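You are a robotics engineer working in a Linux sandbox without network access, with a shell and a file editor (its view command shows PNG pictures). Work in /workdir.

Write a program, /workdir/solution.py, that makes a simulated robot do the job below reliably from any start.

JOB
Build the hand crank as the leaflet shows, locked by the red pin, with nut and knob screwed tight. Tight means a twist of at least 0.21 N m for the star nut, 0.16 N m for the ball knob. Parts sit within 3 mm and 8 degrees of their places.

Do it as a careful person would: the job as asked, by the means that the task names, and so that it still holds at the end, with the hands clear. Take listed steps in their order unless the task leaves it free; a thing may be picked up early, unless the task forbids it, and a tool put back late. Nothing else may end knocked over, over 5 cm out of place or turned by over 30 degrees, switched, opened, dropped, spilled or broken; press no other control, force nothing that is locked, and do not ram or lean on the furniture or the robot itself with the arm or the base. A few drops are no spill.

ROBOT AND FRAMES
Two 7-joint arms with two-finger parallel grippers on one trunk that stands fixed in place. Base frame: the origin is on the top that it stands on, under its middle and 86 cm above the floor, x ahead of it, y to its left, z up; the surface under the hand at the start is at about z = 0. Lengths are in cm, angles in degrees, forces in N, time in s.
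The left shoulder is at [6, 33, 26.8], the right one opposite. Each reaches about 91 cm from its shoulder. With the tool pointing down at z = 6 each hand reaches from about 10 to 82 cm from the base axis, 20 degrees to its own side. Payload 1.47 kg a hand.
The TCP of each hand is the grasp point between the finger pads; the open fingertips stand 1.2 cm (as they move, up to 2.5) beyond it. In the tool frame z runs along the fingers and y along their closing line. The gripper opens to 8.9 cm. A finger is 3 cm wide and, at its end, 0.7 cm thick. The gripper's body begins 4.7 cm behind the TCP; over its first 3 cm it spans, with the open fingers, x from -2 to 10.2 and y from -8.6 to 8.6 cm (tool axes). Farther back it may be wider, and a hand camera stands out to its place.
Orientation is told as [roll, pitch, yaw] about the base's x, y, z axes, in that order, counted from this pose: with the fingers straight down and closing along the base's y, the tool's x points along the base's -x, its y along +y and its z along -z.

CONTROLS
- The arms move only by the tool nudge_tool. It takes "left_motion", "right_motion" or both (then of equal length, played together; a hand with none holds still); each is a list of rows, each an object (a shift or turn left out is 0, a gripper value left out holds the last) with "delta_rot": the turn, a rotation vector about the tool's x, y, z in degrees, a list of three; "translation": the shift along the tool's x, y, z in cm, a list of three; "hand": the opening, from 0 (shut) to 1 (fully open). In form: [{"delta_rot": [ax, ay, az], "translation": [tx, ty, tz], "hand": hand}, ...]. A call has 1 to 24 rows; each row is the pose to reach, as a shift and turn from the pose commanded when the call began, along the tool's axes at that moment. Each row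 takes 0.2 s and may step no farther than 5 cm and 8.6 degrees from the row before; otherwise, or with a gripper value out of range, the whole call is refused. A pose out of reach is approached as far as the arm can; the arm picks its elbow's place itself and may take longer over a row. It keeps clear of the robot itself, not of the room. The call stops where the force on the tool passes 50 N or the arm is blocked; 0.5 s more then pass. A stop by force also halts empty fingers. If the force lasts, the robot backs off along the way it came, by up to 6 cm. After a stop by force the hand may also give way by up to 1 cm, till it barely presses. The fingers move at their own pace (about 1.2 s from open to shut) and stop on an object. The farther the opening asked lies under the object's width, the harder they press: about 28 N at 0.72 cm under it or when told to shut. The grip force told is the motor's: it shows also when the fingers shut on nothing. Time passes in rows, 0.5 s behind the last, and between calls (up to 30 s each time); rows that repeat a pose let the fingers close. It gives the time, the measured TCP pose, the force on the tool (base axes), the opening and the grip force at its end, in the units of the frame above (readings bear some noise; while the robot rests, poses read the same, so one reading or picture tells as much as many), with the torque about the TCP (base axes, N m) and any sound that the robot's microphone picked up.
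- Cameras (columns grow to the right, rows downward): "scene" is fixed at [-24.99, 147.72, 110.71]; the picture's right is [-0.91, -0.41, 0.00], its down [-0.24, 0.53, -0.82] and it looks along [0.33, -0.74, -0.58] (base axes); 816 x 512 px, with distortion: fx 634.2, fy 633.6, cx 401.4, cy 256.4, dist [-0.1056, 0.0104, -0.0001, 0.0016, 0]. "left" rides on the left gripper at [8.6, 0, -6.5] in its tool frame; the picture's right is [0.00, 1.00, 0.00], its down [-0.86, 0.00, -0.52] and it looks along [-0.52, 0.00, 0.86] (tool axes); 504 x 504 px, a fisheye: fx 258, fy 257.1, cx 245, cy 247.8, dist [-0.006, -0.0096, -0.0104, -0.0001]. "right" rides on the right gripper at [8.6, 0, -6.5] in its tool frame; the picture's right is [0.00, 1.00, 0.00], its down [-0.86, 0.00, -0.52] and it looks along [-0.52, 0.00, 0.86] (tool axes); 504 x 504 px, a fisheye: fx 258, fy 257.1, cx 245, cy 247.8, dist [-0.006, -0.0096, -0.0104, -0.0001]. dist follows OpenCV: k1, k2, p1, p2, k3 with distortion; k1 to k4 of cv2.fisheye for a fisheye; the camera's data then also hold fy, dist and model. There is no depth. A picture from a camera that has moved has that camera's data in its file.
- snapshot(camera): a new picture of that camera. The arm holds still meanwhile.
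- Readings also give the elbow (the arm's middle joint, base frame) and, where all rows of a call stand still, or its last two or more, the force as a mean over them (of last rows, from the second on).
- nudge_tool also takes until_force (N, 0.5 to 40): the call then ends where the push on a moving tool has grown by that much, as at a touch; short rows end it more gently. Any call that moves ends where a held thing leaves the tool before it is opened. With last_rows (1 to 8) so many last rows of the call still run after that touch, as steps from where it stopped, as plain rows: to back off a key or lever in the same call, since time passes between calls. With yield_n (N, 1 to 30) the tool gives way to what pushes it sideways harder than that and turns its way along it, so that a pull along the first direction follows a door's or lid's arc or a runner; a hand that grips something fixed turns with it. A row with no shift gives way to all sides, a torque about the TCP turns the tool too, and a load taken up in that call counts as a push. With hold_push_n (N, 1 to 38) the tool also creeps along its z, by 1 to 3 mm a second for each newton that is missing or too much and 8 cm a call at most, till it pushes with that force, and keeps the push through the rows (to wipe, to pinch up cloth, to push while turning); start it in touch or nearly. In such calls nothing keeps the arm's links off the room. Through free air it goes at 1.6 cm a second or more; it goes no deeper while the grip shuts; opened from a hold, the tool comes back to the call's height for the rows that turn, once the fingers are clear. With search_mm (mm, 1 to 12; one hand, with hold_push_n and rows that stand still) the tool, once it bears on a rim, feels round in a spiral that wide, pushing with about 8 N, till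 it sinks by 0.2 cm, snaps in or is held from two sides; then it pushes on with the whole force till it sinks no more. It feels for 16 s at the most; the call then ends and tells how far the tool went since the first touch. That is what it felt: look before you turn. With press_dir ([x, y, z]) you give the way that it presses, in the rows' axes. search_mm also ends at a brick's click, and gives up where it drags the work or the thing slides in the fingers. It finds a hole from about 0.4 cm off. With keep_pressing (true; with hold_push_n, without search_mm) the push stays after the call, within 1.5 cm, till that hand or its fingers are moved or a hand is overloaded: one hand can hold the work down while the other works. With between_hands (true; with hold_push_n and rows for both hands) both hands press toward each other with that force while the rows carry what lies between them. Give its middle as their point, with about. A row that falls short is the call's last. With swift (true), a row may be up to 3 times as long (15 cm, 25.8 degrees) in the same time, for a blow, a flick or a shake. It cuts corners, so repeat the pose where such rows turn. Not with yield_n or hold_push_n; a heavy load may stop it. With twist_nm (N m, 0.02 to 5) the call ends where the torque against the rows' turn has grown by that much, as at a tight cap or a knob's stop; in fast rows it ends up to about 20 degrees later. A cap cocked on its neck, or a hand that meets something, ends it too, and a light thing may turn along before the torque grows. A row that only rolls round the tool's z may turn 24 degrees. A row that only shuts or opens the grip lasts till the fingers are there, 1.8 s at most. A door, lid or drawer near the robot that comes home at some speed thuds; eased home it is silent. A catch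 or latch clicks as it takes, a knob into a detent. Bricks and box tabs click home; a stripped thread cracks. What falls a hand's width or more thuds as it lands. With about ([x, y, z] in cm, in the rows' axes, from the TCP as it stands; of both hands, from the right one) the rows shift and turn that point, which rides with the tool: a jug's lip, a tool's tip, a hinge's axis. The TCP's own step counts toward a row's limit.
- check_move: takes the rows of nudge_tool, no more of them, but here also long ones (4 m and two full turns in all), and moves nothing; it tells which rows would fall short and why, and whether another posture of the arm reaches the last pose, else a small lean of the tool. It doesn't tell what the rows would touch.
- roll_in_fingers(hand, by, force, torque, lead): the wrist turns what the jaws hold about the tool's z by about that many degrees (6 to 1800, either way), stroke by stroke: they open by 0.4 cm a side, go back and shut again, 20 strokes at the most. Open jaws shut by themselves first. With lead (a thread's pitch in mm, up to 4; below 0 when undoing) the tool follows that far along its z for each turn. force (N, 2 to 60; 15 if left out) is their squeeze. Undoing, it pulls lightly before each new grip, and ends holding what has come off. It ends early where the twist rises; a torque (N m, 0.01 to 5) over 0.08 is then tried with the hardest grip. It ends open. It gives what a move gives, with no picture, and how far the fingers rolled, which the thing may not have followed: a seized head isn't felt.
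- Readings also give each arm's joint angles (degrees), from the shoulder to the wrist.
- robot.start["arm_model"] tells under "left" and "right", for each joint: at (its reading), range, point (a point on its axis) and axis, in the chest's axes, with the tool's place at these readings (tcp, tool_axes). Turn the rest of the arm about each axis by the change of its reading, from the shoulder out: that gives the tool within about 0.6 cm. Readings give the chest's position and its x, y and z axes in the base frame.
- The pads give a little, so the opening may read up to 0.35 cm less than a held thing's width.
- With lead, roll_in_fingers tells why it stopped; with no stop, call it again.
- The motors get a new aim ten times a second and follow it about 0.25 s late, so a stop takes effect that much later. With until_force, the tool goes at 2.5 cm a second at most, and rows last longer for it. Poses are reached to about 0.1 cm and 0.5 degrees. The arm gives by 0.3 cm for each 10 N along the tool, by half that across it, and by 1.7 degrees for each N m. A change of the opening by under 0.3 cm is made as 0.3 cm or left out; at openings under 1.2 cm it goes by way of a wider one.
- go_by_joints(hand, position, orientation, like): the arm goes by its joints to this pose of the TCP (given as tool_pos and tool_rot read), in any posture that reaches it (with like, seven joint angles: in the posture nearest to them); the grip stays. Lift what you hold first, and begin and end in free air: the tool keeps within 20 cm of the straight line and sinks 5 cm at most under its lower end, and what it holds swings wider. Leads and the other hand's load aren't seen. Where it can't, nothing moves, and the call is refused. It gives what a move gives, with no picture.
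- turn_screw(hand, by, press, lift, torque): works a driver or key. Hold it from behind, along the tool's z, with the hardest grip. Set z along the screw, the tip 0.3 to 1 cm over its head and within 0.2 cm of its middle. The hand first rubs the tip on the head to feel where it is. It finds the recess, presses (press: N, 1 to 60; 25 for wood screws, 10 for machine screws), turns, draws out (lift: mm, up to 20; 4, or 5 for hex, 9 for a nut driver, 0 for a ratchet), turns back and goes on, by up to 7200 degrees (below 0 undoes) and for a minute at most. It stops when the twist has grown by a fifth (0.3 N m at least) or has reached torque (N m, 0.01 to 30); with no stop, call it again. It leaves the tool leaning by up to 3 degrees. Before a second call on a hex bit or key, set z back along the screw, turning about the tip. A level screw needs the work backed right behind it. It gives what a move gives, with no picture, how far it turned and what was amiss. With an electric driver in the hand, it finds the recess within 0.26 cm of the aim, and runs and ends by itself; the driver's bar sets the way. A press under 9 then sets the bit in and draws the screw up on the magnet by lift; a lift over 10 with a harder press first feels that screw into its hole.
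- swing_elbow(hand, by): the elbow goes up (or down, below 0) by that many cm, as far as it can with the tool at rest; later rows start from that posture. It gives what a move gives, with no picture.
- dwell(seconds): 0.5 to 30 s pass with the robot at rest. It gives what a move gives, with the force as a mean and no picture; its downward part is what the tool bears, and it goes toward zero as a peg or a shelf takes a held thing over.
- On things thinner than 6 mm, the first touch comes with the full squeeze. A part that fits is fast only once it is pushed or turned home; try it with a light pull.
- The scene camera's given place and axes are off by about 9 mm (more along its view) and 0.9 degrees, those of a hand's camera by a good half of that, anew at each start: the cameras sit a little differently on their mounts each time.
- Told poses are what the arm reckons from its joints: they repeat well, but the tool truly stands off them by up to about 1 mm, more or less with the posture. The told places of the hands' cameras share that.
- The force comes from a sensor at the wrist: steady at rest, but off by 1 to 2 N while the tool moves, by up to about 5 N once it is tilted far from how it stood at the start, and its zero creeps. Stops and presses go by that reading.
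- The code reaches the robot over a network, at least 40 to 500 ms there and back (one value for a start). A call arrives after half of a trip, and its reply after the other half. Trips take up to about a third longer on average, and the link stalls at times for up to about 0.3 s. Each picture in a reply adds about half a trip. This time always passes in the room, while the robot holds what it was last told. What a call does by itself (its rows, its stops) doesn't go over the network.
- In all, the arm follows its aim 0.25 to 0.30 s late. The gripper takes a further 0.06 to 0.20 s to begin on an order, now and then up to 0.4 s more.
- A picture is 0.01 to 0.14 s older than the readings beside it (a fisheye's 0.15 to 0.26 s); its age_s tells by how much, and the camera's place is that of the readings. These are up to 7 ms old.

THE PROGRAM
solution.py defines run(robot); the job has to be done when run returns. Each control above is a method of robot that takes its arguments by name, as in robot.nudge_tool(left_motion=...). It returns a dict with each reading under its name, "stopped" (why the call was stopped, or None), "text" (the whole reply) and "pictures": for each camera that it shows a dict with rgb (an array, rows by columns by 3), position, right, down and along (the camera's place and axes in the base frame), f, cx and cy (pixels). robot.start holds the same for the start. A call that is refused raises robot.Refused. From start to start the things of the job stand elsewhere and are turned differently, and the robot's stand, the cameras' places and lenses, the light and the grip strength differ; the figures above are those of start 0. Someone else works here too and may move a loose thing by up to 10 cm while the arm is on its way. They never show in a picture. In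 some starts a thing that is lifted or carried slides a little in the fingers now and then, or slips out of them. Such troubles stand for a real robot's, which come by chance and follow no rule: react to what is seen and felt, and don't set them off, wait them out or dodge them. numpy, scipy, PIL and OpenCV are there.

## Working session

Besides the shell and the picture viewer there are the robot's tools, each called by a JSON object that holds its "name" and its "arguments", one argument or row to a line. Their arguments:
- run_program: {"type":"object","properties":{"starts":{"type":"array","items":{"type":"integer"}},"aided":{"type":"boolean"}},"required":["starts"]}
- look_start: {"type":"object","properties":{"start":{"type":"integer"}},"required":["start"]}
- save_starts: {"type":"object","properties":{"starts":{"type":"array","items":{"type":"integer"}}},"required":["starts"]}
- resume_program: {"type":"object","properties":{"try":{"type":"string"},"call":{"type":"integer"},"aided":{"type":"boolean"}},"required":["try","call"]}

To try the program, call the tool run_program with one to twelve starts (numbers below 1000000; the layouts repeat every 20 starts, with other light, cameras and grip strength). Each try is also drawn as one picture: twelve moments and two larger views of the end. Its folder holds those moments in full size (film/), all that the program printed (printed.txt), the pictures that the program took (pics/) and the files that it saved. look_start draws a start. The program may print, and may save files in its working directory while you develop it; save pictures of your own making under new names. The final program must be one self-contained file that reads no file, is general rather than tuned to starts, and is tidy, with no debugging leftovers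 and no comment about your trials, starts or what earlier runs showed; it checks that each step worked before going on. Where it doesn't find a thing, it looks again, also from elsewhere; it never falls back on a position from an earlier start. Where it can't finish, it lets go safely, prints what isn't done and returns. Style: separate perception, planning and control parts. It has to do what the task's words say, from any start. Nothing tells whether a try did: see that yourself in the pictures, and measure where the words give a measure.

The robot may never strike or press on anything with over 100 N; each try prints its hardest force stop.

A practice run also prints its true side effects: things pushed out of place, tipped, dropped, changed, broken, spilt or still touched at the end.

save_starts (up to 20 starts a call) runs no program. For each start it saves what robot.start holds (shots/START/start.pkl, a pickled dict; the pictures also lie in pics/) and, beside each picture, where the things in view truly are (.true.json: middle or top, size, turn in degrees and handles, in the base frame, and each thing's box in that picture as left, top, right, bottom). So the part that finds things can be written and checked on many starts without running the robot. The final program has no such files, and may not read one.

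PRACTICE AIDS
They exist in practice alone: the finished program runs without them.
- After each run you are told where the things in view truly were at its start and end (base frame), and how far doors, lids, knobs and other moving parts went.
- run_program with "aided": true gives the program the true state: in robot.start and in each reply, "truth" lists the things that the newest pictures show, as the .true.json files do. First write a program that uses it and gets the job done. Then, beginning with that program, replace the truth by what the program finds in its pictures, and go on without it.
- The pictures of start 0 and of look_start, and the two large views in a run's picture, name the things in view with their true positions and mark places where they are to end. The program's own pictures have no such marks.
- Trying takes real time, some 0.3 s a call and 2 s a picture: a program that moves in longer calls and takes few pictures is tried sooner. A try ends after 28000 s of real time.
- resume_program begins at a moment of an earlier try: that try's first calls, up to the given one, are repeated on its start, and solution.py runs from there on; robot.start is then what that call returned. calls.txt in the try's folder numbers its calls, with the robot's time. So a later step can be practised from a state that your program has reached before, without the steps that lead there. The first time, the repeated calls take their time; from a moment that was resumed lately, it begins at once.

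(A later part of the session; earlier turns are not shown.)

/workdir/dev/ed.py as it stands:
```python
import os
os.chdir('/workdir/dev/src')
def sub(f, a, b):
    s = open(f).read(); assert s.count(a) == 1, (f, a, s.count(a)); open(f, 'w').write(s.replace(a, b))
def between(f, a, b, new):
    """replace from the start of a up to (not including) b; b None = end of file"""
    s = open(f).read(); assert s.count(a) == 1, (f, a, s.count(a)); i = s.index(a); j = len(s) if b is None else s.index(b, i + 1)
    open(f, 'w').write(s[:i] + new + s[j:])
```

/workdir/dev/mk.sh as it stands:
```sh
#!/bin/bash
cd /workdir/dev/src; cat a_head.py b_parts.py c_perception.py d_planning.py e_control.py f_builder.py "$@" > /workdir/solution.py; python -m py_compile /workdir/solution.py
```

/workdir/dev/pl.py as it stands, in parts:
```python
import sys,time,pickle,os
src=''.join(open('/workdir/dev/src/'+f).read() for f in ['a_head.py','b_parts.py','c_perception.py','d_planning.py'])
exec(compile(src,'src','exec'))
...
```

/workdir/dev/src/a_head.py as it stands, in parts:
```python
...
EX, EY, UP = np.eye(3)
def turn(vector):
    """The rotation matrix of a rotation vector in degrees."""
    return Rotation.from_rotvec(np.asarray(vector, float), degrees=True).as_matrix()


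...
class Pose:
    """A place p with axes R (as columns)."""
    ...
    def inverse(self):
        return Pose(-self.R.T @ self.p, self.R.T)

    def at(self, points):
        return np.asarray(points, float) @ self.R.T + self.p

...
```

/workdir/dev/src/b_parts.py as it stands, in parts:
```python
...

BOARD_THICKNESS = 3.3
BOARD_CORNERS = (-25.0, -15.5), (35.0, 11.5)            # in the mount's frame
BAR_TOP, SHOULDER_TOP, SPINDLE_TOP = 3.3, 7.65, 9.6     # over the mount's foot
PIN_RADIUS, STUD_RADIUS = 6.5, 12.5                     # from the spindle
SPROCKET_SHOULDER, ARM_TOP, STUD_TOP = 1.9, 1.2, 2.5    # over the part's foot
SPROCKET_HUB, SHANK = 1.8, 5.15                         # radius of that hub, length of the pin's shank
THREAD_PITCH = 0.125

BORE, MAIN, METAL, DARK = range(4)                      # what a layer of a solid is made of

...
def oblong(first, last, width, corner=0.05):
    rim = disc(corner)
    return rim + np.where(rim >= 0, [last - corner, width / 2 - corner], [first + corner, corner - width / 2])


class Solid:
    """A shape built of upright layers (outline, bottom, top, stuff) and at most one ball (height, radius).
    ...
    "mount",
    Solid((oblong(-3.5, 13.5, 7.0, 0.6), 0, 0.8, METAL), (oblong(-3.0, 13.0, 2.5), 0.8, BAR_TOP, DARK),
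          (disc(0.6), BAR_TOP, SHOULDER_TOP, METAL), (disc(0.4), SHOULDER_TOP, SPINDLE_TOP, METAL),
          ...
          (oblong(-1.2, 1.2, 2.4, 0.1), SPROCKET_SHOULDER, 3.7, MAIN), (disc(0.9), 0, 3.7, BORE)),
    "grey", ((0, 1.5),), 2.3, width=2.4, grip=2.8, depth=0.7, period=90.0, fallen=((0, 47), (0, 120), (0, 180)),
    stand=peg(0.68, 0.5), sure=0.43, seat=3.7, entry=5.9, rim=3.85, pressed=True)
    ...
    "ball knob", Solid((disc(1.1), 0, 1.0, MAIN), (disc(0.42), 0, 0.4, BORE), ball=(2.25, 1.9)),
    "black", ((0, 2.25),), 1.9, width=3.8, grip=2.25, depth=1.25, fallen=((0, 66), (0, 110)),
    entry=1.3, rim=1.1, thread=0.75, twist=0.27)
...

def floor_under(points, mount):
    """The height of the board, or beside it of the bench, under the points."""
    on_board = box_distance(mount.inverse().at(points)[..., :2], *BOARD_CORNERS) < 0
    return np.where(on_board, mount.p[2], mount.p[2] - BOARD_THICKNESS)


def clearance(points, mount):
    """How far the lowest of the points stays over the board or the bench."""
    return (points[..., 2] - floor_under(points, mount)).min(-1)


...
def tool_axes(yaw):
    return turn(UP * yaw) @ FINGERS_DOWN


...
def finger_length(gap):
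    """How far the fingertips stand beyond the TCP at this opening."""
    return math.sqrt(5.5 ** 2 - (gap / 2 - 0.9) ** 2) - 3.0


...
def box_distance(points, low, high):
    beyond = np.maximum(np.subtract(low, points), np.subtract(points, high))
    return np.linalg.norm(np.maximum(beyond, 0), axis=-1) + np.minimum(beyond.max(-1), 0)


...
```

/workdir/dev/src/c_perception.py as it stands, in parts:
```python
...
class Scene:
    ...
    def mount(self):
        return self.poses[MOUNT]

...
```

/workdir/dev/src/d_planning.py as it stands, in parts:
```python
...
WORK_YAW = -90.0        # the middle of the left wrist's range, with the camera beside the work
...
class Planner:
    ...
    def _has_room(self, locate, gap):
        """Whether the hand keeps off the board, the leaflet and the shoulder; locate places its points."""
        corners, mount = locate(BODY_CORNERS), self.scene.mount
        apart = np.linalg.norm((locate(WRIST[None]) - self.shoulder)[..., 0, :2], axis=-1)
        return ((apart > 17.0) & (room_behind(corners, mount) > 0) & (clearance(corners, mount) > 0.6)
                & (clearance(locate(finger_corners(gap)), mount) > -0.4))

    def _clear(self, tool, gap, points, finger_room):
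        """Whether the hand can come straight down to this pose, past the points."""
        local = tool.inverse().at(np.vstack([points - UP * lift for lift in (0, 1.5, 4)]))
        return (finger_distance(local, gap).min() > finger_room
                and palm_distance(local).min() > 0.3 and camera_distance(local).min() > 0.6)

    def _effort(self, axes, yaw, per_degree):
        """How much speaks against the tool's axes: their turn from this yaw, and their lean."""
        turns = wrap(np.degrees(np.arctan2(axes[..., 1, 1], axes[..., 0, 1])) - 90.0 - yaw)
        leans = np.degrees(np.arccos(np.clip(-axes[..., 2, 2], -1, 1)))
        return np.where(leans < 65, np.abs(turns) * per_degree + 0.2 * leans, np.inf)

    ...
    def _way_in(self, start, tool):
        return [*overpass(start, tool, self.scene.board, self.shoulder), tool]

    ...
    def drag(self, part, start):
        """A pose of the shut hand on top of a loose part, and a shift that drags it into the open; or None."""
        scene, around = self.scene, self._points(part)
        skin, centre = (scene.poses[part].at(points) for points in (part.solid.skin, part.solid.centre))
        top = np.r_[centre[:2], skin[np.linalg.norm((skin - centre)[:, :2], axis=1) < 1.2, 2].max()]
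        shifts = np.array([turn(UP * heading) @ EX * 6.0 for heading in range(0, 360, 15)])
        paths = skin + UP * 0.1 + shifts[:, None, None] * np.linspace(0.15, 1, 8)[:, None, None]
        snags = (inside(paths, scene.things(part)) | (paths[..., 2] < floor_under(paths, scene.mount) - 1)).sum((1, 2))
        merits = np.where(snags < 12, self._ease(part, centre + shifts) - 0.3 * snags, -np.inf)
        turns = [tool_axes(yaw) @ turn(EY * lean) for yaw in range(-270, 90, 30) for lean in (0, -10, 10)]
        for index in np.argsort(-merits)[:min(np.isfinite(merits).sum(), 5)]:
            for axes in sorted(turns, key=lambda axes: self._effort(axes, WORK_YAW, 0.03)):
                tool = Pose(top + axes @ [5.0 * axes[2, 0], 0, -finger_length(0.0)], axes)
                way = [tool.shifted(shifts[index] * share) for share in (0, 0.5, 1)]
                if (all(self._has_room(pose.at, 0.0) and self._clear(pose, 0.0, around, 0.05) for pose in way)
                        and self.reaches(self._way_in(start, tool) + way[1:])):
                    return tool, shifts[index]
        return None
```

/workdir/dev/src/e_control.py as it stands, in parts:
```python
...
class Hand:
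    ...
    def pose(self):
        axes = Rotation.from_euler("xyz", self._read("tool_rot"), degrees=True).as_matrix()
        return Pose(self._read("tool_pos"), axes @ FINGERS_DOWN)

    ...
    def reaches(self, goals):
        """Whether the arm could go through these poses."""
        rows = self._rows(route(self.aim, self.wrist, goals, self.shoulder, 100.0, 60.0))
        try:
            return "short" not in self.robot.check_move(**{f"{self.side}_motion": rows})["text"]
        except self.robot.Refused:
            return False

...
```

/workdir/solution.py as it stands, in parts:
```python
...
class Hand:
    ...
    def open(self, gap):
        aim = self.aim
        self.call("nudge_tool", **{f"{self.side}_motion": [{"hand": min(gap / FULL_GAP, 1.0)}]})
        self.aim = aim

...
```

{"name": "run_program", "arguments": {
  "starts": [4,7,10,1,12,18],
  "aided": true
}}

```text
start 4: the program ran to its end; ended at 1432 s after 824 calls; force stops 0; side effects: none; picture: runs/051_start4/film.png
truly, at the start (base frame, cm): bronze thrust washer middle [26.8, 38.0, 4.3], turned -90.0 degrees; brass bushing middle [30.3, 45.5, 5.2], turned -90.0 degrees; chain sprocket middle [38.3, 39.0, 5.1], turned -90.0 degrees; crank arm middle [41.8, 2.2, 4.5], turned -90.0 degrees; steel top washer middle [25.8, 30.0, 4.2], turned -90.0 degrees; lock pin middle [31.3, -3.5, 6.9], turned -90.0 degrees; star nut middle [26.3, 12.0, 4.1], turned -90.0 degrees; ball knob middle [28.3, 4.0, 5.3], turned -90.0 degrees; nut middle [58.4, 41.8, 37.6], turned 102.0 degrees; bottom second sixteen-drawer parts cabinet drawer middle [61.3, 49.9, 38.9], slid to 0.0 (shut 0.0, open 12.5); bottom third sixteen-drawer parts cabinet drawer middle [61.3, 40.2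, 38.9], slid to 0.0 (shut 0.0, open 12.5); nut middle [58.4, 61.2, 37.6], turned 102.0 degrees; nut middle [61.6, 58.1, 37.6], turned 70.0 degrees; bottom left sixteen-drawer parts cabinet drawer middle [61.3, 59.6, 38.9], slid to 0.0 (shut 0.0, open 12.5); bottom right sixteen-drawer parts cabinet drawer middle [61.3, 30.5, 38.9], slid to 0.0 (shut 0.0, open 12.5); paint can lid middle [58.0, 60.0, 9.8], turned -90.0 degrees
truly, at the end (base frame, cm): chain sprocket middle [36.3, 26.1, 8.9], turned -91.0 degrees; crank arm middle [36.2, 20.3, 9.9], turned -91.0 degrees; steel top washer middle [36.3, 26.1, 10.9], turned -121.0 degrees; lock pin middle [36.2, 19.6, 8.0], turned -92.0 degrees; star nut middle [36.3, 26.1, 11.9], turned 67.0 degrees; ball knob middle [36.0, 13.4, 11.5], turned -89.0 degrees; crank mount middle [36.3, 21.1, 8.1], turned -90.0 degrees; crank parts board middle [34.3, 21.0, 4.3], turned -90.0 degrees; wing nut middle [58.4, 32.1, 38.1], turned 102.0 degrees; nut middle [58.4, 41.8, 37.6], turned 102.0 degrees; burred steel strip middle [41.0, -25.0, 0.3], turned 86.0 degrees; nail middle [56.0, -25.0, 8.1], slid to 0.0 (shut 0.0, open 3.6); wing nut middle [61.6, 29.0, 38.1], turned 70.0 degrees; bottom right sixteen-drawer parts cabinet drawer middle [61.3, 30.5, 38.9], slid to 0.0 (shut 0.0, open 12.5); nut middle [61.6, 38.7, 37.6], turned 70.0 degrees; crank leaflet middle [58.0, 18.0, 13.0], turned -90.0 degrees
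truly, parts that move: bottom second sixteen-drawer parts cabinet drawer slides from 0 (shut) to 125 (open) mm: 0 at the start, 0 to 0 on the way, 0 at the end; bottom third sixteen-drawer parts cabinet drawer slides from 0 (shut) to 125 (open) mm: 0 at the start, 0 to 0 on the way, 0 at the end; bottom left sixteen-drawer parts cabinet drawer slides from 0 (shut) to 125 (open) mm: 0 at the start, 0 to 0 on the way, 0 at the end; bottom right sixteen-drawer parts cabinet drawer slides from 0 (shut) to 125 (open) mm: 0 at the start, 0 to 0 on the way, 0 at the end; nail slides from 0 (shut) to 36 (open) mm: 0 at the start, 0 to 0 on the way, 0 at the end; drill chuck turns from 0 (shut) to 360 (open) degrees: 0 at the start, 0 to 0 on the way, 0 at the end
steel washer: dropped
star nut: dropped
The crank is built, locked and screwed tight.

start 7: the program ran to its end; ended at 1441 s after 862 calls; force stops 0; side effects: none; picture: runs/051_start7/film.png
truly, at the start (base frame, cm): bronze thrust washer middle [21.8, 38.0, 4.3], turned -90.0 degrees; brass bushing middle [25.3, 45.5, 5.2], turned -90.0 degrees; chain sprocket middle [33.3, 39.0, 5.1], turned -90.0 degrees; crank arm middle [36.8, 2.2, 4.5], turned -90.0 degrees; steel top washer middle [20.8, 30.0, 4.2], turned -90.0 degrees; lock pin middle [26.3, -3.5, 6.9], turned -90.0 degrees; star nut middle [21.3, 12.0, 4.1], turned -90.0 degrees; ball knob middle [23.3, 4.0, 5.3], turned -90.0 degrees; wing nut middle [53.4, 32.0, 38.1], turned 102.0 degrees; paint can lid middle [53.0, 60.0, 9.8], turned -90.0 degrees; bottom right sixteen-drawer parts cabinet drawer middle [56.3, 30.5, 38.9], slid to 0.0 (shut 0.0, open 12.5); crank leaflet middle [53.0, 18.0, 13.0], turned -90.0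 degrees; blue paint can middle [53.0, 60.0, 4.9], turned -90.0 degrees; crank mount middle [31.3, 21.0, 8.1], turned -90.0 degrees; plywood sample middle [25.0, 61.0, 0.6], turned 90.0 degrees; crank parts board middle [29.3, 21.0, 4.3], turned -90.0 degrees
truly, at the end (base frame, cm): chain sprocket middle [31.3, 26.1, 8.9], turned -90.0 degrees; crank arm middle [31.3, 20.2, 9.9], turned -90.0 degrees; steel top washer middle [31.3, 26.1, 10.9], turned -105.0 degrees; lock pin middle [31.3, 19.6, 8.0], turned -90.0 degrees; star nut middle [31.2, 26.1, 11.9], turned -111.0 degrees; ball knob middle [31.3, 13.4, 11.5], turned -82.0 degrees; crank mount middle [31.2, 21.1, 8.1], turned -90.0 degrees; crank parts board middle [29.3, 21.0, 4.3], turned -90.0 degrees; bottom right sixteen-drawer parts cabinet drawer middle [56.3, 30.5, 38.9], slid to 0.0 (shut 0.0, open 12.5); nail middle [51.0, -25.0, 8.1], slid to 0.0 (shut 0.0, open 3.6); crank leaflet middle [53.0, 18.0, 13.0], turned -90.0 degrees; burred steel strip middle [36.0, -25.0, 0.3], turned 86.0 degrees; block with a started nail middle [51.0, -25.0, 3.2], turned 83.0 degrees; corded drill middle [34.1, -50.1, 3.1], turned 180.0 degrees; drill chuck middle [45.6, -43.5, 3.1], turned to 0.0 degrees (shut 0.0, open 360.0); drill trigger middle [32.1, -48.4, 2.3], slid to -0.0 (shut 0.0, open 0.8)
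truly, parts that move: bottom right sixteen-drawer parts cabinet drawer slides from 0 (shut) to 125 (open) mm: 0 at the start, 0 to 0 on the way, 0 at the end; nail slides from 0 (shut) to 36 (open) mm: 0 at the start, 0 to 0 on the way, 0 at the end; drill chuck turns from 0 (shut) to 360 (open) degrees: 0 at the start, 0 to 0 on the way, 0 at the end; drill trigger slides from 0 (shut) to 8 (open) mm: -0 at the start, -0 to -0 on the way, -0 at the end
bronze washer: dropped
bronze washer: it is no longer where it was
star nut: dropped
The crank is built, locked and screwed tight.

start 10: the program ran to its end; ended at 1436 s after 985 calls; force stops 0; side effects: none; picture: runs/051_start10/film.png
truly, at the start (base frame, cm): bronze thrust washer middle [26.8, 43.0, 4.3], turned -90.0 degrees; brass bushing middle [30.3, 50.5, 5.2], turned -90.0 degrees; chain sprocket middle [38.3, 44.0, 5.1], turned -90.0 degrees; crank arm middle [41.8, 7.2, 4.5], turned -90.0 degrees; steel top washer middle [25.8, 35.0, 4.2], turned -90.0 degrees; lock pin middle [31.3, 1.5, 6.9], turned -90.0 degrees; star nut middle [26.3, 17.0, 4.1], turned -90.0 degrees; ball knob middle [28.3, 9.0, 5.3], turned -90.0 degrees; wing nut middle [58.4, 37.1, 38.1], turned 102.0 degrees; bottom third sixteen-drawer parts cabinet drawer middle [61.3, 45.2, 38.9], slid to 0.0 (shut 0.0, open 12.5); bottom right sixteen-drawer parts cabinet drawer middle [61.3, 35.5, 38.9], slid to 0.0 (shut 0.0, open 12.5); bottom left sixteen-drawer parts cabinet drawer middle [61.3, 64.6, 38.9], slid to 0.0 (shut 0.0, open 12.5); paint can lid middle [58.0, 65.0, 9.8], turned -90.0 degrees; crank mount middle [36.3, 26.0, 8.1], turned -90.0 degrees; crank leaflet middle [58.0, 23.0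, 13.0], turned -90.0 degrees; crank parts board middle [34.3, 26.0, 4.3], turned -90.0 degrees
truly, at the end (base frame, cm): chain sprocket middle [36.2, 31.0, 8.9], turned -89.0 degrees; crank arm middle [36.3, 25.2, 9.9], turned -89.0 degrees; steel top washer middle [36.3, 31.0, 11.0], turned -89.0 degrees; lock pin middle [31.3, 1.5, 6.9], turned -90.0 degrees; star nut middle [33.0, 27.6, 4.9], turned -27.0 degrees; ball knob middle [28.3, 9.0, 5.3], turned -90.0 degrees; crank mount middle [36.3, 26.0, 8.1], turned -90.0 degrees; crank parts board middle [34.3, 26.0, 4.3], turned -90.0 degrees; wing nut middle [58.4, 37.1, 38.1], turned 102.0 degrees; corded drill middle [39.1, -45.1, 3.1], turned -180.0 degrees; crank leaflet middle [58.0, 23.0, 13.0], turned -90.0 degrees; burred steel strip middle [41.0, -20.0, 0.3], turned 86.0 degrees; bottom right sixteen-drawer parts cabinet drawer middle [61.3, 35.5, 38.9], slid to 0.0 (shut 0.0, open 12.5); nail middle [56.0, -20.0, 8.1], slid to 0.0 (shut 0.0, open 3.6); drill trigger middle [37.1, -43.4, 2.3], slid to -0.0 (shut 0.0, open 0.8); drill chuck middle [50.6, -38.5, 3.1], turned to 0.0 degrees (shut 0.0, open 360.0)
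truly, parts that move: bottom third sixteen-drawer parts cabinet drawer slides from 0 (shut) to 125 (open) mm: 0 at the start, 0 to 0 on the way, 0 at the end; bottom right sixteen-drawer parts cabinet drawer slides from 0 (shut) to 125 (open) mm: 0 at the start, 0 to 0 on the way, 0 at the end; bottom left sixteen-drawer parts cabinet drawer slides from 0 (shut) to 125 (open) mm: 0 at the start, 0 to 0 on the way, 0 at the end; nail slides from 0 (shut) to 36 (open) mm: 0 at the start, 0 to 0 on the way, 0 at the end; drill chuck turns from 0 (shut) to 360 (open) degrees: 0 at the start, 0 to 0 on the way, 0 at the end; drill trigger slides from 0 (shut) to 8 (open) mm: -0 at the start, -0 to -0 on the way, -0 at the end
star nut: dropped
star nut: it can't be gripped where it lies
star nut: it can't be gripped where it lies
star nut: it can't be gripped where it lies
star nut: it can't be gripped where it lies
star nut: it can't be gripped where it lies
star nut: it can't be gripped where it lies
star nut: it can't be gripped where it lies
star nut: it can't be gripped where it lies
star nut: it can't be gripped where it lies
star nut: it can't be gripped where it lies
star nut: it can't be gripped where it lies
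star nut: it can't be gripped where it lies
star nut: it can't be gripped where it lies
Stopped: the star nut could not be fitted
Not fitted: star nut, red pin, ball knob

start 1: the program ran to its end; ended at 1409 s after 784 calls; force stops 0; side effects: none; picture: runs/051_start1/film.png
truly, at the start (base frame, cm): bronze thrust washer middle [26.8, 38.0, 4.3], turned -90.0 degrees; brass bushing middle [30.3, 45.5, 5.2], turned -90.0 degrees; chain sprocket middle [38.3, 39.0, 5.1], turned -90.0 degrees; crank arm middle [41.8, 2.2, 4.5], turned -90.0 degrees; steel top washer middle [25.8, 30.0, 4.2], turned -90.0 degrees; lock pin middle [31.3, -3.5, 6.9], turned -90.0 degrees; star nut middle [26.3, 12.0, 4.1], turned -90.0 degrees; ball knob middle [28.3, 4.0, 5.3], turned -90.0 degrees; nut middle [58.4, 41.8, 37.6], turned 102.0 degrees; wing nut middle [58.4, 32.0, 38.1], turned 102.0 degrees; plywood sample middle [30.0, 61.0, 0.6], turned 90.0 degrees; bottom third sixteen-drawer parts cabinet drawer middle [61.3, 40.2, 38.9], slid to 0.0 (shut 0.0, open 12.5); bottom right sixteen-drawer parts cabinet drawer middle [61.3, 30.5, 38.9], slid to 0.0 (shut 0.0, open 12.5); crank mount middle [36.3, 21.0, 8.1], turned -90.0 degrees; crank leaflet middle [58.0, 18.0, 13.0], turned -90.0 degrees; crank parts board middle [34.3, 21.0, 4.3], turned -90.0 degrees
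truly, at the end (base frame, cm): chain sprocket middle [36.4, 26.0, 8.9], turned -91.0 degrees; crank arm middle [36.3, 20.2, 9.9], turned -91.0 degrees; steel top washer middle [36.3, 26.1, 10.9], turned -121.0 degrees; lock pin middle [36.3, 19.5, 8.0], turned -90.0 degrees; star nut middle [36.3, 26.0, 11.9], turned -109.0 degrees; ball knob middle [36.2, 13.4, 11.5], turned -91.0 degrees; crank mount middle [36.3, 21.0, 8.1], turned -90.0 degrees; crank parts board middle [34.3, 21.0, 4.3], turned -90.0 degrees; burred steel strip middle [41.0, -25.0, 0.3], turned 86.0 degrees; nail middle [56.0, -25.0, 8.1], slid to 0.0 (shut 0.0, open 3.6); crank leaflet middle [58.0, 18.0, 13.0], turned -90.0 degrees; corded drill middle [39.1, -50.1, 3.1], turned 180.0 degrees; block with a started nail middle [56.0, -25.0, 3.2], turned 83.0 degrees; drill trigger middle [37.0, -48.4, 2.3], slid to -0.0 (shut 0.0, open 0.8); drill chuck middle [50.6, -43.5, 3.1], turned to 0.0 degrees (shut 0.0, open 360.0); plywood sample middle [30.0, 61.0, 0.6], turned 90.0 degrees
truly, parts that move: bottom third sixteen-drawer parts cabinet drawer slides from 0 (shut) to 125 (open) mm: 0 at the start, 0 to 0 on the way, 0 at the end; bottom right sixteen-drawer parts cabinet drawer slides from 0 (shut) to 125 (open) mm: 0 at the start, 0 to 0 on the way, 0 at the end; nail slides from 0 (shut) to 36 (open) mm: 0 at the start, 0 to 0 on the way, 0 at the end; drill trigger slides from 0 (shut) to 8 (open) mm: -0 at the start, -0 to -0 on the way, -0 at the end; drill chuck turns from 0 (shut) to 360 (open) degrees: 0 at the start, 0 to 0 on the way, 0 at the end
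steel washer: dropped
star nut: dropped
star nut: it is no longer where it was
The crank is built, locked and screwed tight.

start 12: the program ran to its end; ended at 1854 s after 1073 calls; force stops 0; side effects: none; picture: runs/051_start12/film.png
truly, at the start (base frame, cm): bronze thrust washer middle [26.8, 38.0, 4.3], turned -90.0 degrees; brass bushing middle [30.3, 45.5, 5.2], turned -90.0 degrees; chain sprocket middle [38.3, 39.0, 5.1], turned -90.0 degrees; crank arm middle [41.8, 2.2, 4.5], turned -90.0 degrees; steel top washer middle [25.8, 30.0, 4.2], turned -90.0 degrees; lock pin middle [31.3, -3.5, 6.9], turned -90.0 degrees; star nut middle [26.3, 12.0, 4.1], turned -90.0 degrees; ball knob middle [28.3, 4.0, 5.3], turned -90.0 degrees; bottom third sixteen-drawer parts cabinet drawer middle [61.3, 40.2, 38.9], slid to 0.0 (shut 0.0, open 12.5); wing nut middle [58.4, 32.0, 38.1], turned 102.0 degrees; paint can lid middle [58.0, 60.0, 9.8], turned -90.0 degrees; bottom right sixteen-drawer parts cabinet drawer middle [61.3, 30.5, 38.9], slid to 0.0 (shut 0.0, open 12.5); crank leaflet middle [58.0, 18.0, 13.0], turned -90.0 degrees; blue paint can middle [58.0, 60.0, 4.9], turned -90.0 degrees; plywood sample middle [30.0, 61.0, 0.6], turned 90.0 degrees; crank mount middle [36.3, 21.0, 8.1], turned -90.0 degrees
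truly, at the end (base frame, cm): chain sprocket middle [36.3, 26.1, 8.9], turned -89.0 degrees; crank arm middle [36.4, 20.2, 9.9], turned -89.0 degrees; steel top washer middle [36.3, 26.1, 10.9], turned 155.0 degrees; lock pin middle [36.4, 19.6, 8.0], turned -105.0 degrees; star nut middle [36.3, 26.1, 11.9], turned -109.0 degrees; ball knob middle [36.6, 13.4, 11.5], turned -149.0 degrees; crank mount middle [36.3, 21.1, 8.1], turned -90.0 degrees; crank parts board middle [34.3, 21.0, 4.3], turned -90.0 degrees; wing nut middle [58.4, 32.0, 38.1], turned 102.0 degrees; burred steel strip middle [41.0, -25.0, 0.3], turned 86.0 degrees; nail middle [56.0, -25.0, 8.1], slid to 0.0 (shut 0.0, open 3.6); bottom right sixteen-drawer parts cabinet drawer middle [61.3, 30.5, 38.9], slid to 0.0 (shut 0.0, open 12.5); crank leaflet middle [58.0, 18.0, 13.0], turned -90.0 degrees; bottom third sixteen-drawer parts cabinet drawer middle [61.3, 40.2, 38.9], slid to 0.0 (shut 0.0, open 12.5); corded drill middle [39.1, -50.1, 3.1], turned 180.0 degrees; block with a started nail middle [56.0, -25.0, 3.2], turned 83.0 degrees
truly, parts that move: bottom third sixteen-drawer parts cabinet drawer slides from 0 (shut) to 125 (open) mm: 0 at the start, 0 to 0 on the way, 0 at the end; bottom right sixteen-drawer parts cabinet drawer slides from 0 (shut) to 125 (open) mm: 0 at the start, 0 to 0 on the way, 0 at the end; nail slides from 0 (shut) to 36 (open) mm: 0 at the start, 0 to 0 on the way, 0 at the end; drill trigger slides from 0 (shut) to 8 (open) mm: -0 at the start, -0 to -0 on the way, -0 at the end; drill chuck turns from 0 (shut) to 360 (open) degrees: 0 at the start, 0 to 0 on the way, 0 at the end
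steel washer: dropped
steel washer: the arm fell short of a pose
star nut: dropped
red pin: it slipped out of the fingers
ball knob: it is no longer where it was
ball knob: it is no longer where it was
The crank is built, locked and screwed tight.

start 18: the program ran to its end; ended at 1626 s after 1002 calls; force stops 0; side effects: none; picture: runs/051_start18/film.png
truly, at the start (base frame, cm): bronze thrust washer middle [21.8, 38.0, 4.3], turned -90.0 degrees; brass bushing middle [25.3, 45.5, 5.2], turned -90.0 degrees; chain sprocket middle [33.3, 39.0, 5.1], turned -90.0 degrees; crank arm middle [36.8, 2.2, 4.5], turned -90.0 degrees; steel top washer middle [20.8, 30.0, 4.2], turned -90.0 degrees; lock pin middle [26.3, -3.5, 6.9], turned -90.0 degrees; star nut middle [21.3, 12.0, 4.1], turned -90.0 degrees; ball knob middle [23.3, 4.0, 5.3], turned -90.0 degrees; wing nut middle [53.4, 32.1, 38.1], turned 102.0 degrees; bottom right sixteen-drawer parts cabinet drawer middle [56.3, 30.5, 38.9], slid to 0.0 (shut 0.0, open 12.5); bottom left sixteen-drawer parts cabinet drawer middle [56.3, 59.6, 38.9], slid to 0.0 (shut 0.0, open 12.5); crank leaflet middle [53.0, 18.0, 13.0], turned -90.0 degrees; crank mount middle [31.3, 21.0, 8.1], turned -90.0 degrees; crank parts board middle [29.3, 21.0, 4.3], turned -90.0 degrees; paint can lid middle [53.0, 60.0, 9.8], turned -90.0 degrees; nail middle [51.0, -25.0, 8.1], slid to 0.0 (shut 0.0, open 3.6)
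truly, at the end (base frame, cm): chain sprocket middle [31.4, 26.1, 8.9], turned -91.0 degrees; crank arm middle [31.3, 20.2, 9.9], turned -91.0 degrees; steel top washer middle [31.3, 26.1, 10.9], turned -120.0 degrees; lock pin middle [31.3, 19.6, 8.0], turned -82.0 degrees; star nut middle [31.3, 26.1, 11.9], turned -42.0 degrees; ball knob middle [31.2, 13.4, 11.5], turned -89.0 degrees; crank mount middle [31.3, 21.1, 8.1], turned -90.0 degrees; crank parts board middle [29.3, 21.0, 4.3], turned -90.0 degrees; bottom right sixteen-drawer parts cabinet drawer middle [56.3, 30.5, 38.9], slid to 0.0 (shut 0.0, open 12.5); nail middle [51.0, -25.0, 8.1], slid to 0.0 (shut 0.0, open 3.6); crank leaflet middle [53.0, 18.0, 13.0], turned -90.0 degrees; burred steel strip middle [36.0, -25.0, 0.3], turned 86.0 degrees; block with a started nail middle [51.0, -25.0, 3.2], turned 83.0 degrees; corded drill middle [34.1, -50.1, 3.1], turned -180.0 degrees; drill chuck middle [45.6, -43.5, 3.1], turned to 0.0 degrees (shut 0.0, open 360.0); drill trigger middle [32.1, -48.4, 2.3], slid to -0.0 (shut 0.0, open 0.8)
truly, parts that move: bottom right sixteen-drawer parts cabinet drawer slides from 0 (shut) to 125 (open) mm: 0 at the start, 0 to 0 on the way, 0 at the end; bottom left sixteen-drawer parts cabinet drawer slides from 0 (shut) to 125 (open) mm: 0 at the start, 0 to 0 on the way, 0 at the end; nail slides from 0 (shut) to 36 (open) mm: 0 at the start, 0 to 0 on the way, 0 at the end; drill chuck turns from 0 (shut) to 360 (open) degrees: 0 at the start, 0 to 0 on the way, 0 at the end; drill trigger slides from 0 (shut) to 8 (open) mm: -0 at the start, -0 to -0 on the way, -0 at the end
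bronze washer: dropped
bronze washer: the fingers met something beside it
sprocket: dropped
star nut: dropped
ball knob: it slipped out of the fingers
The crank is built, locked and screwed tight.
```

```bash
cd /workdir/runs; grep -h -E "STOP" 051*/dbg.txt | cut -c1-200 | sort | uniq -c | head; echo; grep -B3 "fell short" 051_start12/dbg.txt | cut -c1-420; echo; grep -B3 -A0 "no longer where" 051_start12/dbg.txt | grep -v track | cut -c1-170; echo; for s in 4 7 10 1 12 18; do echo "## $s"; sed -n '/DROPPED star/,$p' 051_start$s/dbg.txt | sed '/===== red pin/,$d' | grep -E "DROPPED|transfer star nut lean|drag" | cut -c1-150 | sed 's/star nut//' | head -n 7; done
```

```text
      1  219 STOP stopped in row 2 (left hand): it sank and bears again, or is held from two sides ['new', 'lower', 'new', 'find_hole', 'follow']
      1  388 STOP stopped in row 2 (left hand): it sank and bears again, or is held from two sides ['new', 'lower', 'new', 'find_hole', 'follow']
      1  406 STOP stopped in row 2 (left hand): it sank and bears again, or is held from two sides ['new', 'lower', 'new', 'find_hole', 'follow']
      1  459 STOP stopped in row 2 (left hand): it sank and bears again, or is held from two sides ['new', 'lower', 'new', 'find_hole', 'follow']
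      1  526 STOP stopped in row 2 (left hand): it sank and bears again, or is held from two sides ['new', 'lower', 'new', 'find_hole', 'follow']
      1  607 STOP stopped in row 2 (left hand): it sank and bears again, or is held from two sides ['new', 'lower', 'new', 'find_hole', 'follow']
      1  620 STOP stopped in row 2 (left hand): it sank and bears again, or is held from two sides ['new', 'lower', 'new', 'find_hole', 'follow']
      1  748 STOP stopped in row 2 (left hand): it sank and bears again, or is held from two sides ['new', 'lower', 'new', 'find_hole', 'follow']
      1  756 STOP stopped in row 2 (left hand): it sank and bears again, or is held from two sides ['new', 'lower', 'new', 'find_hole', 'follow']
      1  907 STOP stopped in row 2 (left hand): it sank and bears again, or is held from two sides ['new', 'lower', 'new', 'find_hole', 'follow']

 526 _find steel washer 3 0.98 [24.99 26.79  3.52] t0.0 y-0.0 TRUE d[ 0.09 -0.01  0.12] t180 y155.0 (7s)
 526 transfer steel washer lean 0 at [ 0.   -0.   -0.08] goal t0 grasp [24.99 26.79  5.91] y-90 l0 release y-90 l0 checks 2 
 553 confirm steel washer True 0.72/0.72 [25.03 26.89  3.52] t0.0 y-0.0 TRUE d[0.13 0.09 0.12] t180 y155.0 
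 558 TROUBLE the arm fell short of a pose [25.07 26.88  6.17] 4.56 ([-0.1, 0.1, -90.2], [3.3, -42.7, 24.0, 180.8, 24.2, 42.2, 92.8], ["left hand out of reach, approached as far as the arm can: row 5 (row 5: the arm would meet the robot's body; short by 0.4 cm and 0.0 degrees)"])

1289 ===== ball knob pic 100
1289 transfer ball knob lean 0 at [-0.   -0.   -1.25] goal t4 grasp [28.32  4.05  6.78] y-90 l0 release y-90 l4 checks 2 
1304 confirm ball knob False 0.00/0.13 [28.32  4.05  5.44] t0.0 y0.0 TRUE d[-1.98  4.05  0.14] t148 y145.0 
1304 TROUBLE it is no longer where it was [28.3   4.03 10.74] 5.36 
--
1337 _find ball knob 3 0.72 [30.45 -0.09  5.33] t103.6 y109.9 TRUE d[ 0.15 -0.09  0.03] t148 y145.0 (11s)
1337 transfer ball knob lean 44 at [ 0.41 -0.   -0.37] goal t4 grasp [29.72  1.93  5.95] y-250 l60 release y-44 l41 checks 5 
1370 confirm ball knob False 0.54/0.54 [30.45 -0.09  5.33] t103.6 y109.9 TRUE d[ 0.15 -0.09  0.03] t148 y145.0 
1370 TROUBLE it is no longer where it was [29.67  1.92 10.54] 5.36 

## 4
 618 DROPPED  carry f 0.63 ([27.7, 20.4, 4.1], 180, -90.0) mount [36.25 26.09  3.32]
 663 transfer  lean 119 at [-1.17 -0.   -0.35] goal t90 grasp [27.09 19.39  5.92] y-119 l60 release y-90 l29 checks 2 
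 786 transfer  lean 39 at [-1.13 -0.05 -0.36] goal t0 grasp [25.21 11.18  7.04] y-90 l54 release y-90 l39 checks 2 
 874 transfer  lean 0 at [ 0.  -0.  -0.7] goal t0 grasp [36.26 26.06 14.73] y-92 l0 release y-92 l0 checks 1 
## 7
 740 DROPPED  carry f 0.24 ([22.5, 14.6, 4.1], 0, -70.0) mount [31.26 25.98  3.31]
 781 transfer  lean 0 at [-0.   0.  -0.7] goal t0 grasp [22.45 14.48  6.15] y-70 l0 release y-90 l0 checks 2 
## 10
 644 DROPPED  carry f 0.93 ([33.0, 27.6, 4.9], 180, -27.0) mount [36.28 31.05  3.34]
 686 drag  None 
 745 drag  None 
 808 drag  None 
 865 drag  None 
 928 drag  None 
 989 drag  None 
## 1
 653 DROPPED  lift f 0.56 ([26.1, 11.9, 4.1], 0, -90.0) mount [36.17 26.05  3.33]
 700 transfer  lean 0 at [-0.   0.  -0.7] goal t0 grasp [26.02 11.89  6.17] y-30 l0 release y-90 l0 checks 2 
 783 transfer  lean 0 at [ 0.  -0.  -0.7] goal t0 grasp [25.64 17.97  6.17] y-90 l0 release y-90 l0 checks 2 
## 12
 802 DROPPED  lift f 0.99 ([25.0, 12.0, 4.1], 0, -90.0) mount [36.3  26.04  3.39]
 847 transfer  lean 0 at [ 0.   0.  -0.7] goal t0 grasp [25.02 12.08  6.23] y-90 l0 release y-90 l0 checks 2 
## 18
 860 DROPPED  carry f 0.54 ([25.4, 17.7, 4.1], 3, -93.0) mount [31.23 26.1   3.36]
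 901 transfer  lean 10 at [ 0.    0.   -0.49] goal t0 grasp [25.   17.55  6.38] y-153 l10 release y-90 l10 checks 2 
 983 transfer  lean 0 at [-0.   0.  -0.7] goal t0 grasp [31.27 26.08 14.88] y-84 l0 release y-84 l0 checks 1 
```

```bash
cd /workdir/dev; python - <<'EOF'
from ed import *
between('d_planning.py','''        turns = [tool_axes(yaw) @ turn(EY * lean) for yaw in range(-270, 90, 30)''',None,'''        turns = [tool_axes(yaw) @ turn(EY * lean) for yaw in range(-270, 90, 15) for lean in range(-30, 31, 10)]
        turns.sort(key=lambda axes: self._effort(axes, WORK_YAW, 0.03))
        for index in np.argsort(-merits)[:min(np.isfinite(merits).sum(), 5)]:
            for axes in turns:
                corner = [np.clip(5.0 * axes[2, 0], -1.3, 1.3), 0, -finger_length(0.0)]     # the lower one touches
                way = [Pose(top + axes @ corner + shifts[index] * share, axes) for share in (0, 0.5, 1)]
                if (all(self._has_room(pose.at, 0.0) and self._clear(pose, 0.0, around, 0.05) for pose in way)
                        and self.reaches(self._way_in(start, way[0]) + way[1:])):
                    return way[0], shifts[index]
        return None
''')
sub('b_parts.py','fallen=((0, 66), (0, 110)),','fallen=((0, 66), (0, 110), (0, 150)),')
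sub('b_parts.py','fallen=((0, 47), (0, 120), (0, 180)),','fallen=((0, 15), (0, 47), (0, 120), (0, 180)),')
EOF
timeout 500 python t17.py 051_start10:nut 046_start9:spro 044_start2:spro 2>&1 | tail -20
```

```text
051_start10:nut true t180 y-27 t0 y33 d[ 0.02  0.04 -0.59] 12s
   seat None 1s
   rest None 2s
   drag None
046_start9:spro true t13 y-103 t12 y77 d[ 0.11 -0.    0.11] 59s
   seat lean 0 at [ 0.   0.  -0.7] goal t0 grasp y-102 l12 release y-90 l0 0s
   drag (array([33.42, 44.69, 10.01]), -90, 0, array([0., 6., 0.]))
044_start2:spro true t0 y-89 t0 y1 d[0.03 0.12 0.03] 73s
   seat lean 0 at [ 0.  -0.  -0.7] goal t0 grasp y-89 l0 release y-90 l0 0s
   drag None
```

```bash
cd /workdir/dev; python - <<'EOF'
from ed import *
between('b_parts.py','def floor_under(points, mount):','def clearance(','''def floor_under(points, mount):
    """The height of the mount's plate, else of the board, else of the bench under the points."""
    local = mount.inverse().at(points)[..., :2]
    on_plate, on_board = box_distance(local, *PLATE_CORNERS) < -0.3, box_distance(local, *BOARD_CORNERS) < 0
    return mount.p[2] + np.select([on_plate, on_board], [PLATE_TOP, 0.0], -BOARD_THICKNESS)


''')
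sub('b_parts.py','''"""How far the lowest of the points stays over the board or the bench."""''','''"""How far the lowest of the points stays over that floor."""''')
between('b_parts.py','BOARD_THICKNESS = 3.3','THREAD_PITCH','''BOARD_THICKNESS = 3.3
BOARD_CORNERS = (-25.0, -15.5), (35.0, 11.5)            # in the mount's frame
PLATE_CORNERS = (-3.5, -3.5), (13.5, 3.5)
PLATE_TOP, BAR_TOP = 0.8, 3.3                           # over the mount's foot
SHOULDER_TOP, SPINDLE_TOP = 7.65, 9.6
PIN_RADIUS, STUD_RADIUS = 6.5, 12.5                     # from the spindle
SPROCKET_SHOULDER, ARM_TOP, STUD_TOP = 1.9, 1.2, 2.5    # over the part's foot
SPROCKET_HUB, SHANK = 1.8, 5.15                         # radius of that hub, length of the pin's shank
''')
sub('b_parts.py','''    Solid((oblong(-3.5, 13.5, 7.0, 0.6), 0, 0.8, METAL), (oblong(-3.0, 13.0, 2.5), 0.8, BAR_TOP, DARK),''','''    Solid((oblong(-3.5, 13.5, 7.0, 0.6), 0, PLATE_TOP, METAL), (oblong(-3.0, 13.0, 2.5), PLATE_TOP, BAR_TOP, DARK),''')
EOF
grep -n "clearance(\|floor_under(" src/*.py | cut -c1-150; timeout 500 python t17.py 051_start10:nut 044_start4:steel 044_start10:steel 044_start5:spro 2>&1 | tail -20
```

```text
src/b_parts.py:236:def floor_under(points, mount):
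src/b_parts.py:243:def clearance(points, mount):
src/b_parts.py:245:    return (points[..., 2] - floor_under(points, mount)).min(-1)
src/c_perception.py:457:        gap = clearance(points, self.mount)
src/d_planning.py:108:            sunk = max(0.05 - clearance(tool.at(tips), mount), 0)
src/d_planning.py:150:        return ((apart > 17.0) & (room_behind(corners, mount) > 0) & (clearance(corners, mount) > 0.6)
src/d_planning.py:151:                & (clearance(locate(finger_corners(gap)), mount) > -0.4))
src/d_planning.py:268:        snags = (inside(paths, scene.things(part)) | (paths[..., 2] < floor_under(paths, scene.mount) - 1)).sum((1, 2))
src/f_builder.py:141:        low = clearance(grasp.at(finger_corners(width)), self.scene.mount) < 0.15
051_start10:nut true t180 y-27 t180 y-147 d[0.02 0.03 0.05] 14s
   seat None 0s
   rest lean 170 at [-1.05  0.   -0.5 ] goal t180 grasp y3 l10 release y-102 l10 5s
   drag (array([32.95, 27.57,  8.49]), -135, 30, array([-3. , -5.2,  0. ]))
   then None
044_start4:steel true t17 y-89 t19 y-149 d[-0.03  0.04  0.1 ] 13s
   seat lean 5 at [ 0.    0.   -0.12] goal t0 grasp y-15 l14 release y-90 l5 0s
   drag (array([30.56, 28.24,  6.8 ]), -60, 0, array([1.55, 5.8 , 0.  ]))
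044_start10:steel true t20 y-93 t24 y-14 d[0.06 0.09 0.13] 14s
   seat lean 2 at [ 0.02  0.   -0.11] goal t0 grasp y-40 l22 release y-84 l2 0s
   drag (array([31.36, 32.99,  7.  ]), -45, 0, array([0., 6., 0.]))
044_start5:spro true t10 y-89 t10 y91 d[0.08 0.01 0.15] 54s
   seat lean 0 at [ 0.   0.  -0.7] goal t0 grasp y-88 l10 release y-90 l0 0s
   drag (array([36.45, 40.35,  9.94]), -90, 0, array([1.55, 5.8 , 0.  ]))
```

```bash
cd /workdir/dev; ./mk.sh; awk 'length>120{print FILENAME":"FNR": "length}' src/[a-f]_*.py; python - <<'EOF'
import ast,re,collections
s=open('/workdir/solution.py').read(); t=ast.parse(s)
words=collections.Counter(re.findall(r'[A-Za-z_][A-Za-z_0-9]*',s))
names=set()
for n in ast.walk(t):
    if isinstance(n,(ast.FunctionDef,ast.ClassDef)): names.add(n.name)
    if isinstance(n,ast.Name) and isinstance(n.ctx,ast.Store): names.add(n.id)
    if isinstance(n,ast.Attribute) and isinstance(n.ctx,ast.Store): names.add(n.attr)
print([n for n in names if words[n]<2])
for f in ast.walk(t):
    if isinstance(f,ast.FunctionDef):
        loads={n.id for n in ast.walk(f) if isinstance(n,ast.Name) and isinstance(n.ctx,ast.Load)}
        st={n.id for n in ast.walk(f) if isinstance(n,ast.Name) and isinstance(n.ctx,ast.Store)}|{a.arg for a in f.args.args}
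        u=st-loads-{'_','self'}
        if u: print(f.name,u)
print(len(s.splitlines()))
EOF
awk 'length>120' src/[a-f]_*.py; sed -n 128,215p src/d_planning.py
```

```text
src/b_parts.py:192: 121
src/c_perception.py:57: 123
src/d_planning.py:192: 124
src/f_builder.py:194: 121
['__matmul__']
1794
    "grey", ((0, 1.5),), 2.3, width=2.4, grip=2.8, depth=0.7, period=90.0, fallen=((0, 15), (0, 47), (0, 120), (0, 180)),
        return self.middle + self.focal * local[..., :2] * (angle * np.polyval(self.bulge, angle ** 2) / radius)[..., None]
            free = self._has_room(lambda points: places + hold.inverse().at(points) @ axes.swapaxes(1, 2), part.width + 0.6)
            return seat_pose(load.part, scene.poses) @ spin @ Pose(UP * (load.part.entry + height)) @ load.hold.inverse()

@dataclass
class Transfer:
    origin: Pose        # where the part lies
    hold: Pose          # its pose in the tool's frame
    goal: Pose          # where it is to go


class Planner:
    """Chooses grips and places that keep the hand clear of the scene and within the arm's reach."""

    def __init__(self, scene, shoulder, reaches):
        self.scene, self.shoulder, self.reaches = scene, shoulder, reaches
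        self.failed = []        # poses of the hand in which a grip on the present part went wrong

    def _points(self, *without):
        return np.vstack([pose.at(solid.skin) for solid, pose in self.scene.things(*without)])

    def _has_room(self, locate, gap):
        """Whether the hand keeps off the board, the leaflet and the shoulder; locate places its points."""
        corners, mount = locate(BODY_CORNERS), self.scene.mount
        apart = np.linalg.norm((locate(WRIST[None]) - self.shoulder)[..., 0, :2], axis=-1)
        return ((apart > 17.0) & (room_behind(corners, mount) > 0) & (clearance(corners, mount) > 0.6)
                & (clearance(locate(finger_corners(gap)), mount) > -0.4))

    def _clear(self, tool, gap, points, finger_room):
        """Whether the hand can come straight down to this pose, past the points."""
        local = tool.inverse().at(np.vstack([points - UP * lift for lift in (0, 1.5, 4)]))
        return (finger_distance(local, gap).min() > finger_room
                and palm_distance(local).min() > 0.3 and camera_distance(local).min() > 0.6)

    def _effort(self, axes, yaw, per_degree):
        """How much speaks against the tool's axes: their turn from this yaw, and their lean."""
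        turns = wrap(np.degrees(np.arctan2(axes[..., 1, 1], axes[..., 0, 1])) - 90.0 - yaw)
        leans = np.degrees(np.arccos(np.clip(-axes[..., 2, 2], -1, 1)))
        return np.where(leans < 65, np.abs(turns) * per_degree + 0.2 * leans, np.inf)

    def _ease(self, part, spots):
        """How well the part could be gripped on each spot: by the room there, the arm's reach and the board's edge."""
        room = np.linalg.norm((spots[:, None] - self._points(part)[::5])[..., :2], axis=-1).min(1)
        reach = np.linalg.norm((spots - self.shoulder)[:, :2], axis=-1)
        edge = np.abs(box_distance(self.scene.mount.inverse().at(spots)[:, :2], *BOARD_CORNERS))
        return np.minimum(room, 9) + np.minimum(reach, 26) + 2 * np.minimum(edge, 5)

    def _way_in(self, start, tool):
        return [*overpass(start, tool, self.scene.board, self.shoulder), tool]

    def _failures_like(self, grasp):
        return sum(np.linalg.norm(grasp.p - other.p) < 1.0 and np.linalg.norm(turn_vector(grasp.R.T @ other.R)) < 20
                   for other in self.failed)

    def transfer(self, part, start, goals):
        """The cheapest way to take a part from where it lies to one of the goals, or None."""
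        scene, gap = self.scene, part.width + OPEN_BY
        around, lying = self._points(part), scene.poses[part]
        room = -0.25 if scene.on_seat(part, lying) else 0.1
        grips = [(pose, hold, grasp, effort)
                 for pose in both_ends(part, lying) for hold, effort in holds(part, pose, scene.mount)
                 if self._has_room((grasp := pose @ hold.inverse()).at, gap)]
        if not grips or not goals:
            return None
        places, axes = np.array([[goal.p] for goal in goals]), np.array([goal.R for goal in goals])

        def release_efforts(hold):
            free = self._has_room(lambda points: places + hold.inverse().at(points) @ axes.swapaxes(1, 2), part.width + 0.6)
            return np.where(free, self._effort(axes @ hold.R.T, scene.mount.yaw, 0.1), np.inf)

        efforts = np.array([effort + self._effort(grasp.R, WORK_YAW, 0.03) + 30 * self._failures_like(grasp)
                            + release_efforts(hold) for _, hold, grasp, effort in grips])

        @functools.cache
        def is_clear(grasp):
            return self._clear(grasp, gap, around, room) and self._clear(grasp, gap, lying.at(part.solid.skin), -0.05)

        verdicts = {}

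        def in_reach(*poses):
            key = tuple(np.round(poses[-1].R.ravel() * 20)) + tuple(np.round(poses[-1].p / 3))
            if key not in verdicts:
                verdicts[key] = self.reaches(poses)
            return verdicts[key]

        for index in np.argsort(efforts, None, kind="stable")[:np.isfinite(efforts).sum()]:
            (origin, hold, grasp, _), goal = grips[index // len(goals)], goals[index % len(goals)]
            if is_clear(grasp) and self._clear(release := goal @ hold.inverse(), part.width + 0.6, around, -0.25):
                way_in = self._way_in(start, grasp)
                onward = overpass(grasp, release, scene.board, self.shoulder, [hold.at(part.solid.skin)])
                if in_reach(*way_in) and in_reach(*way_in, *onward, release):
```

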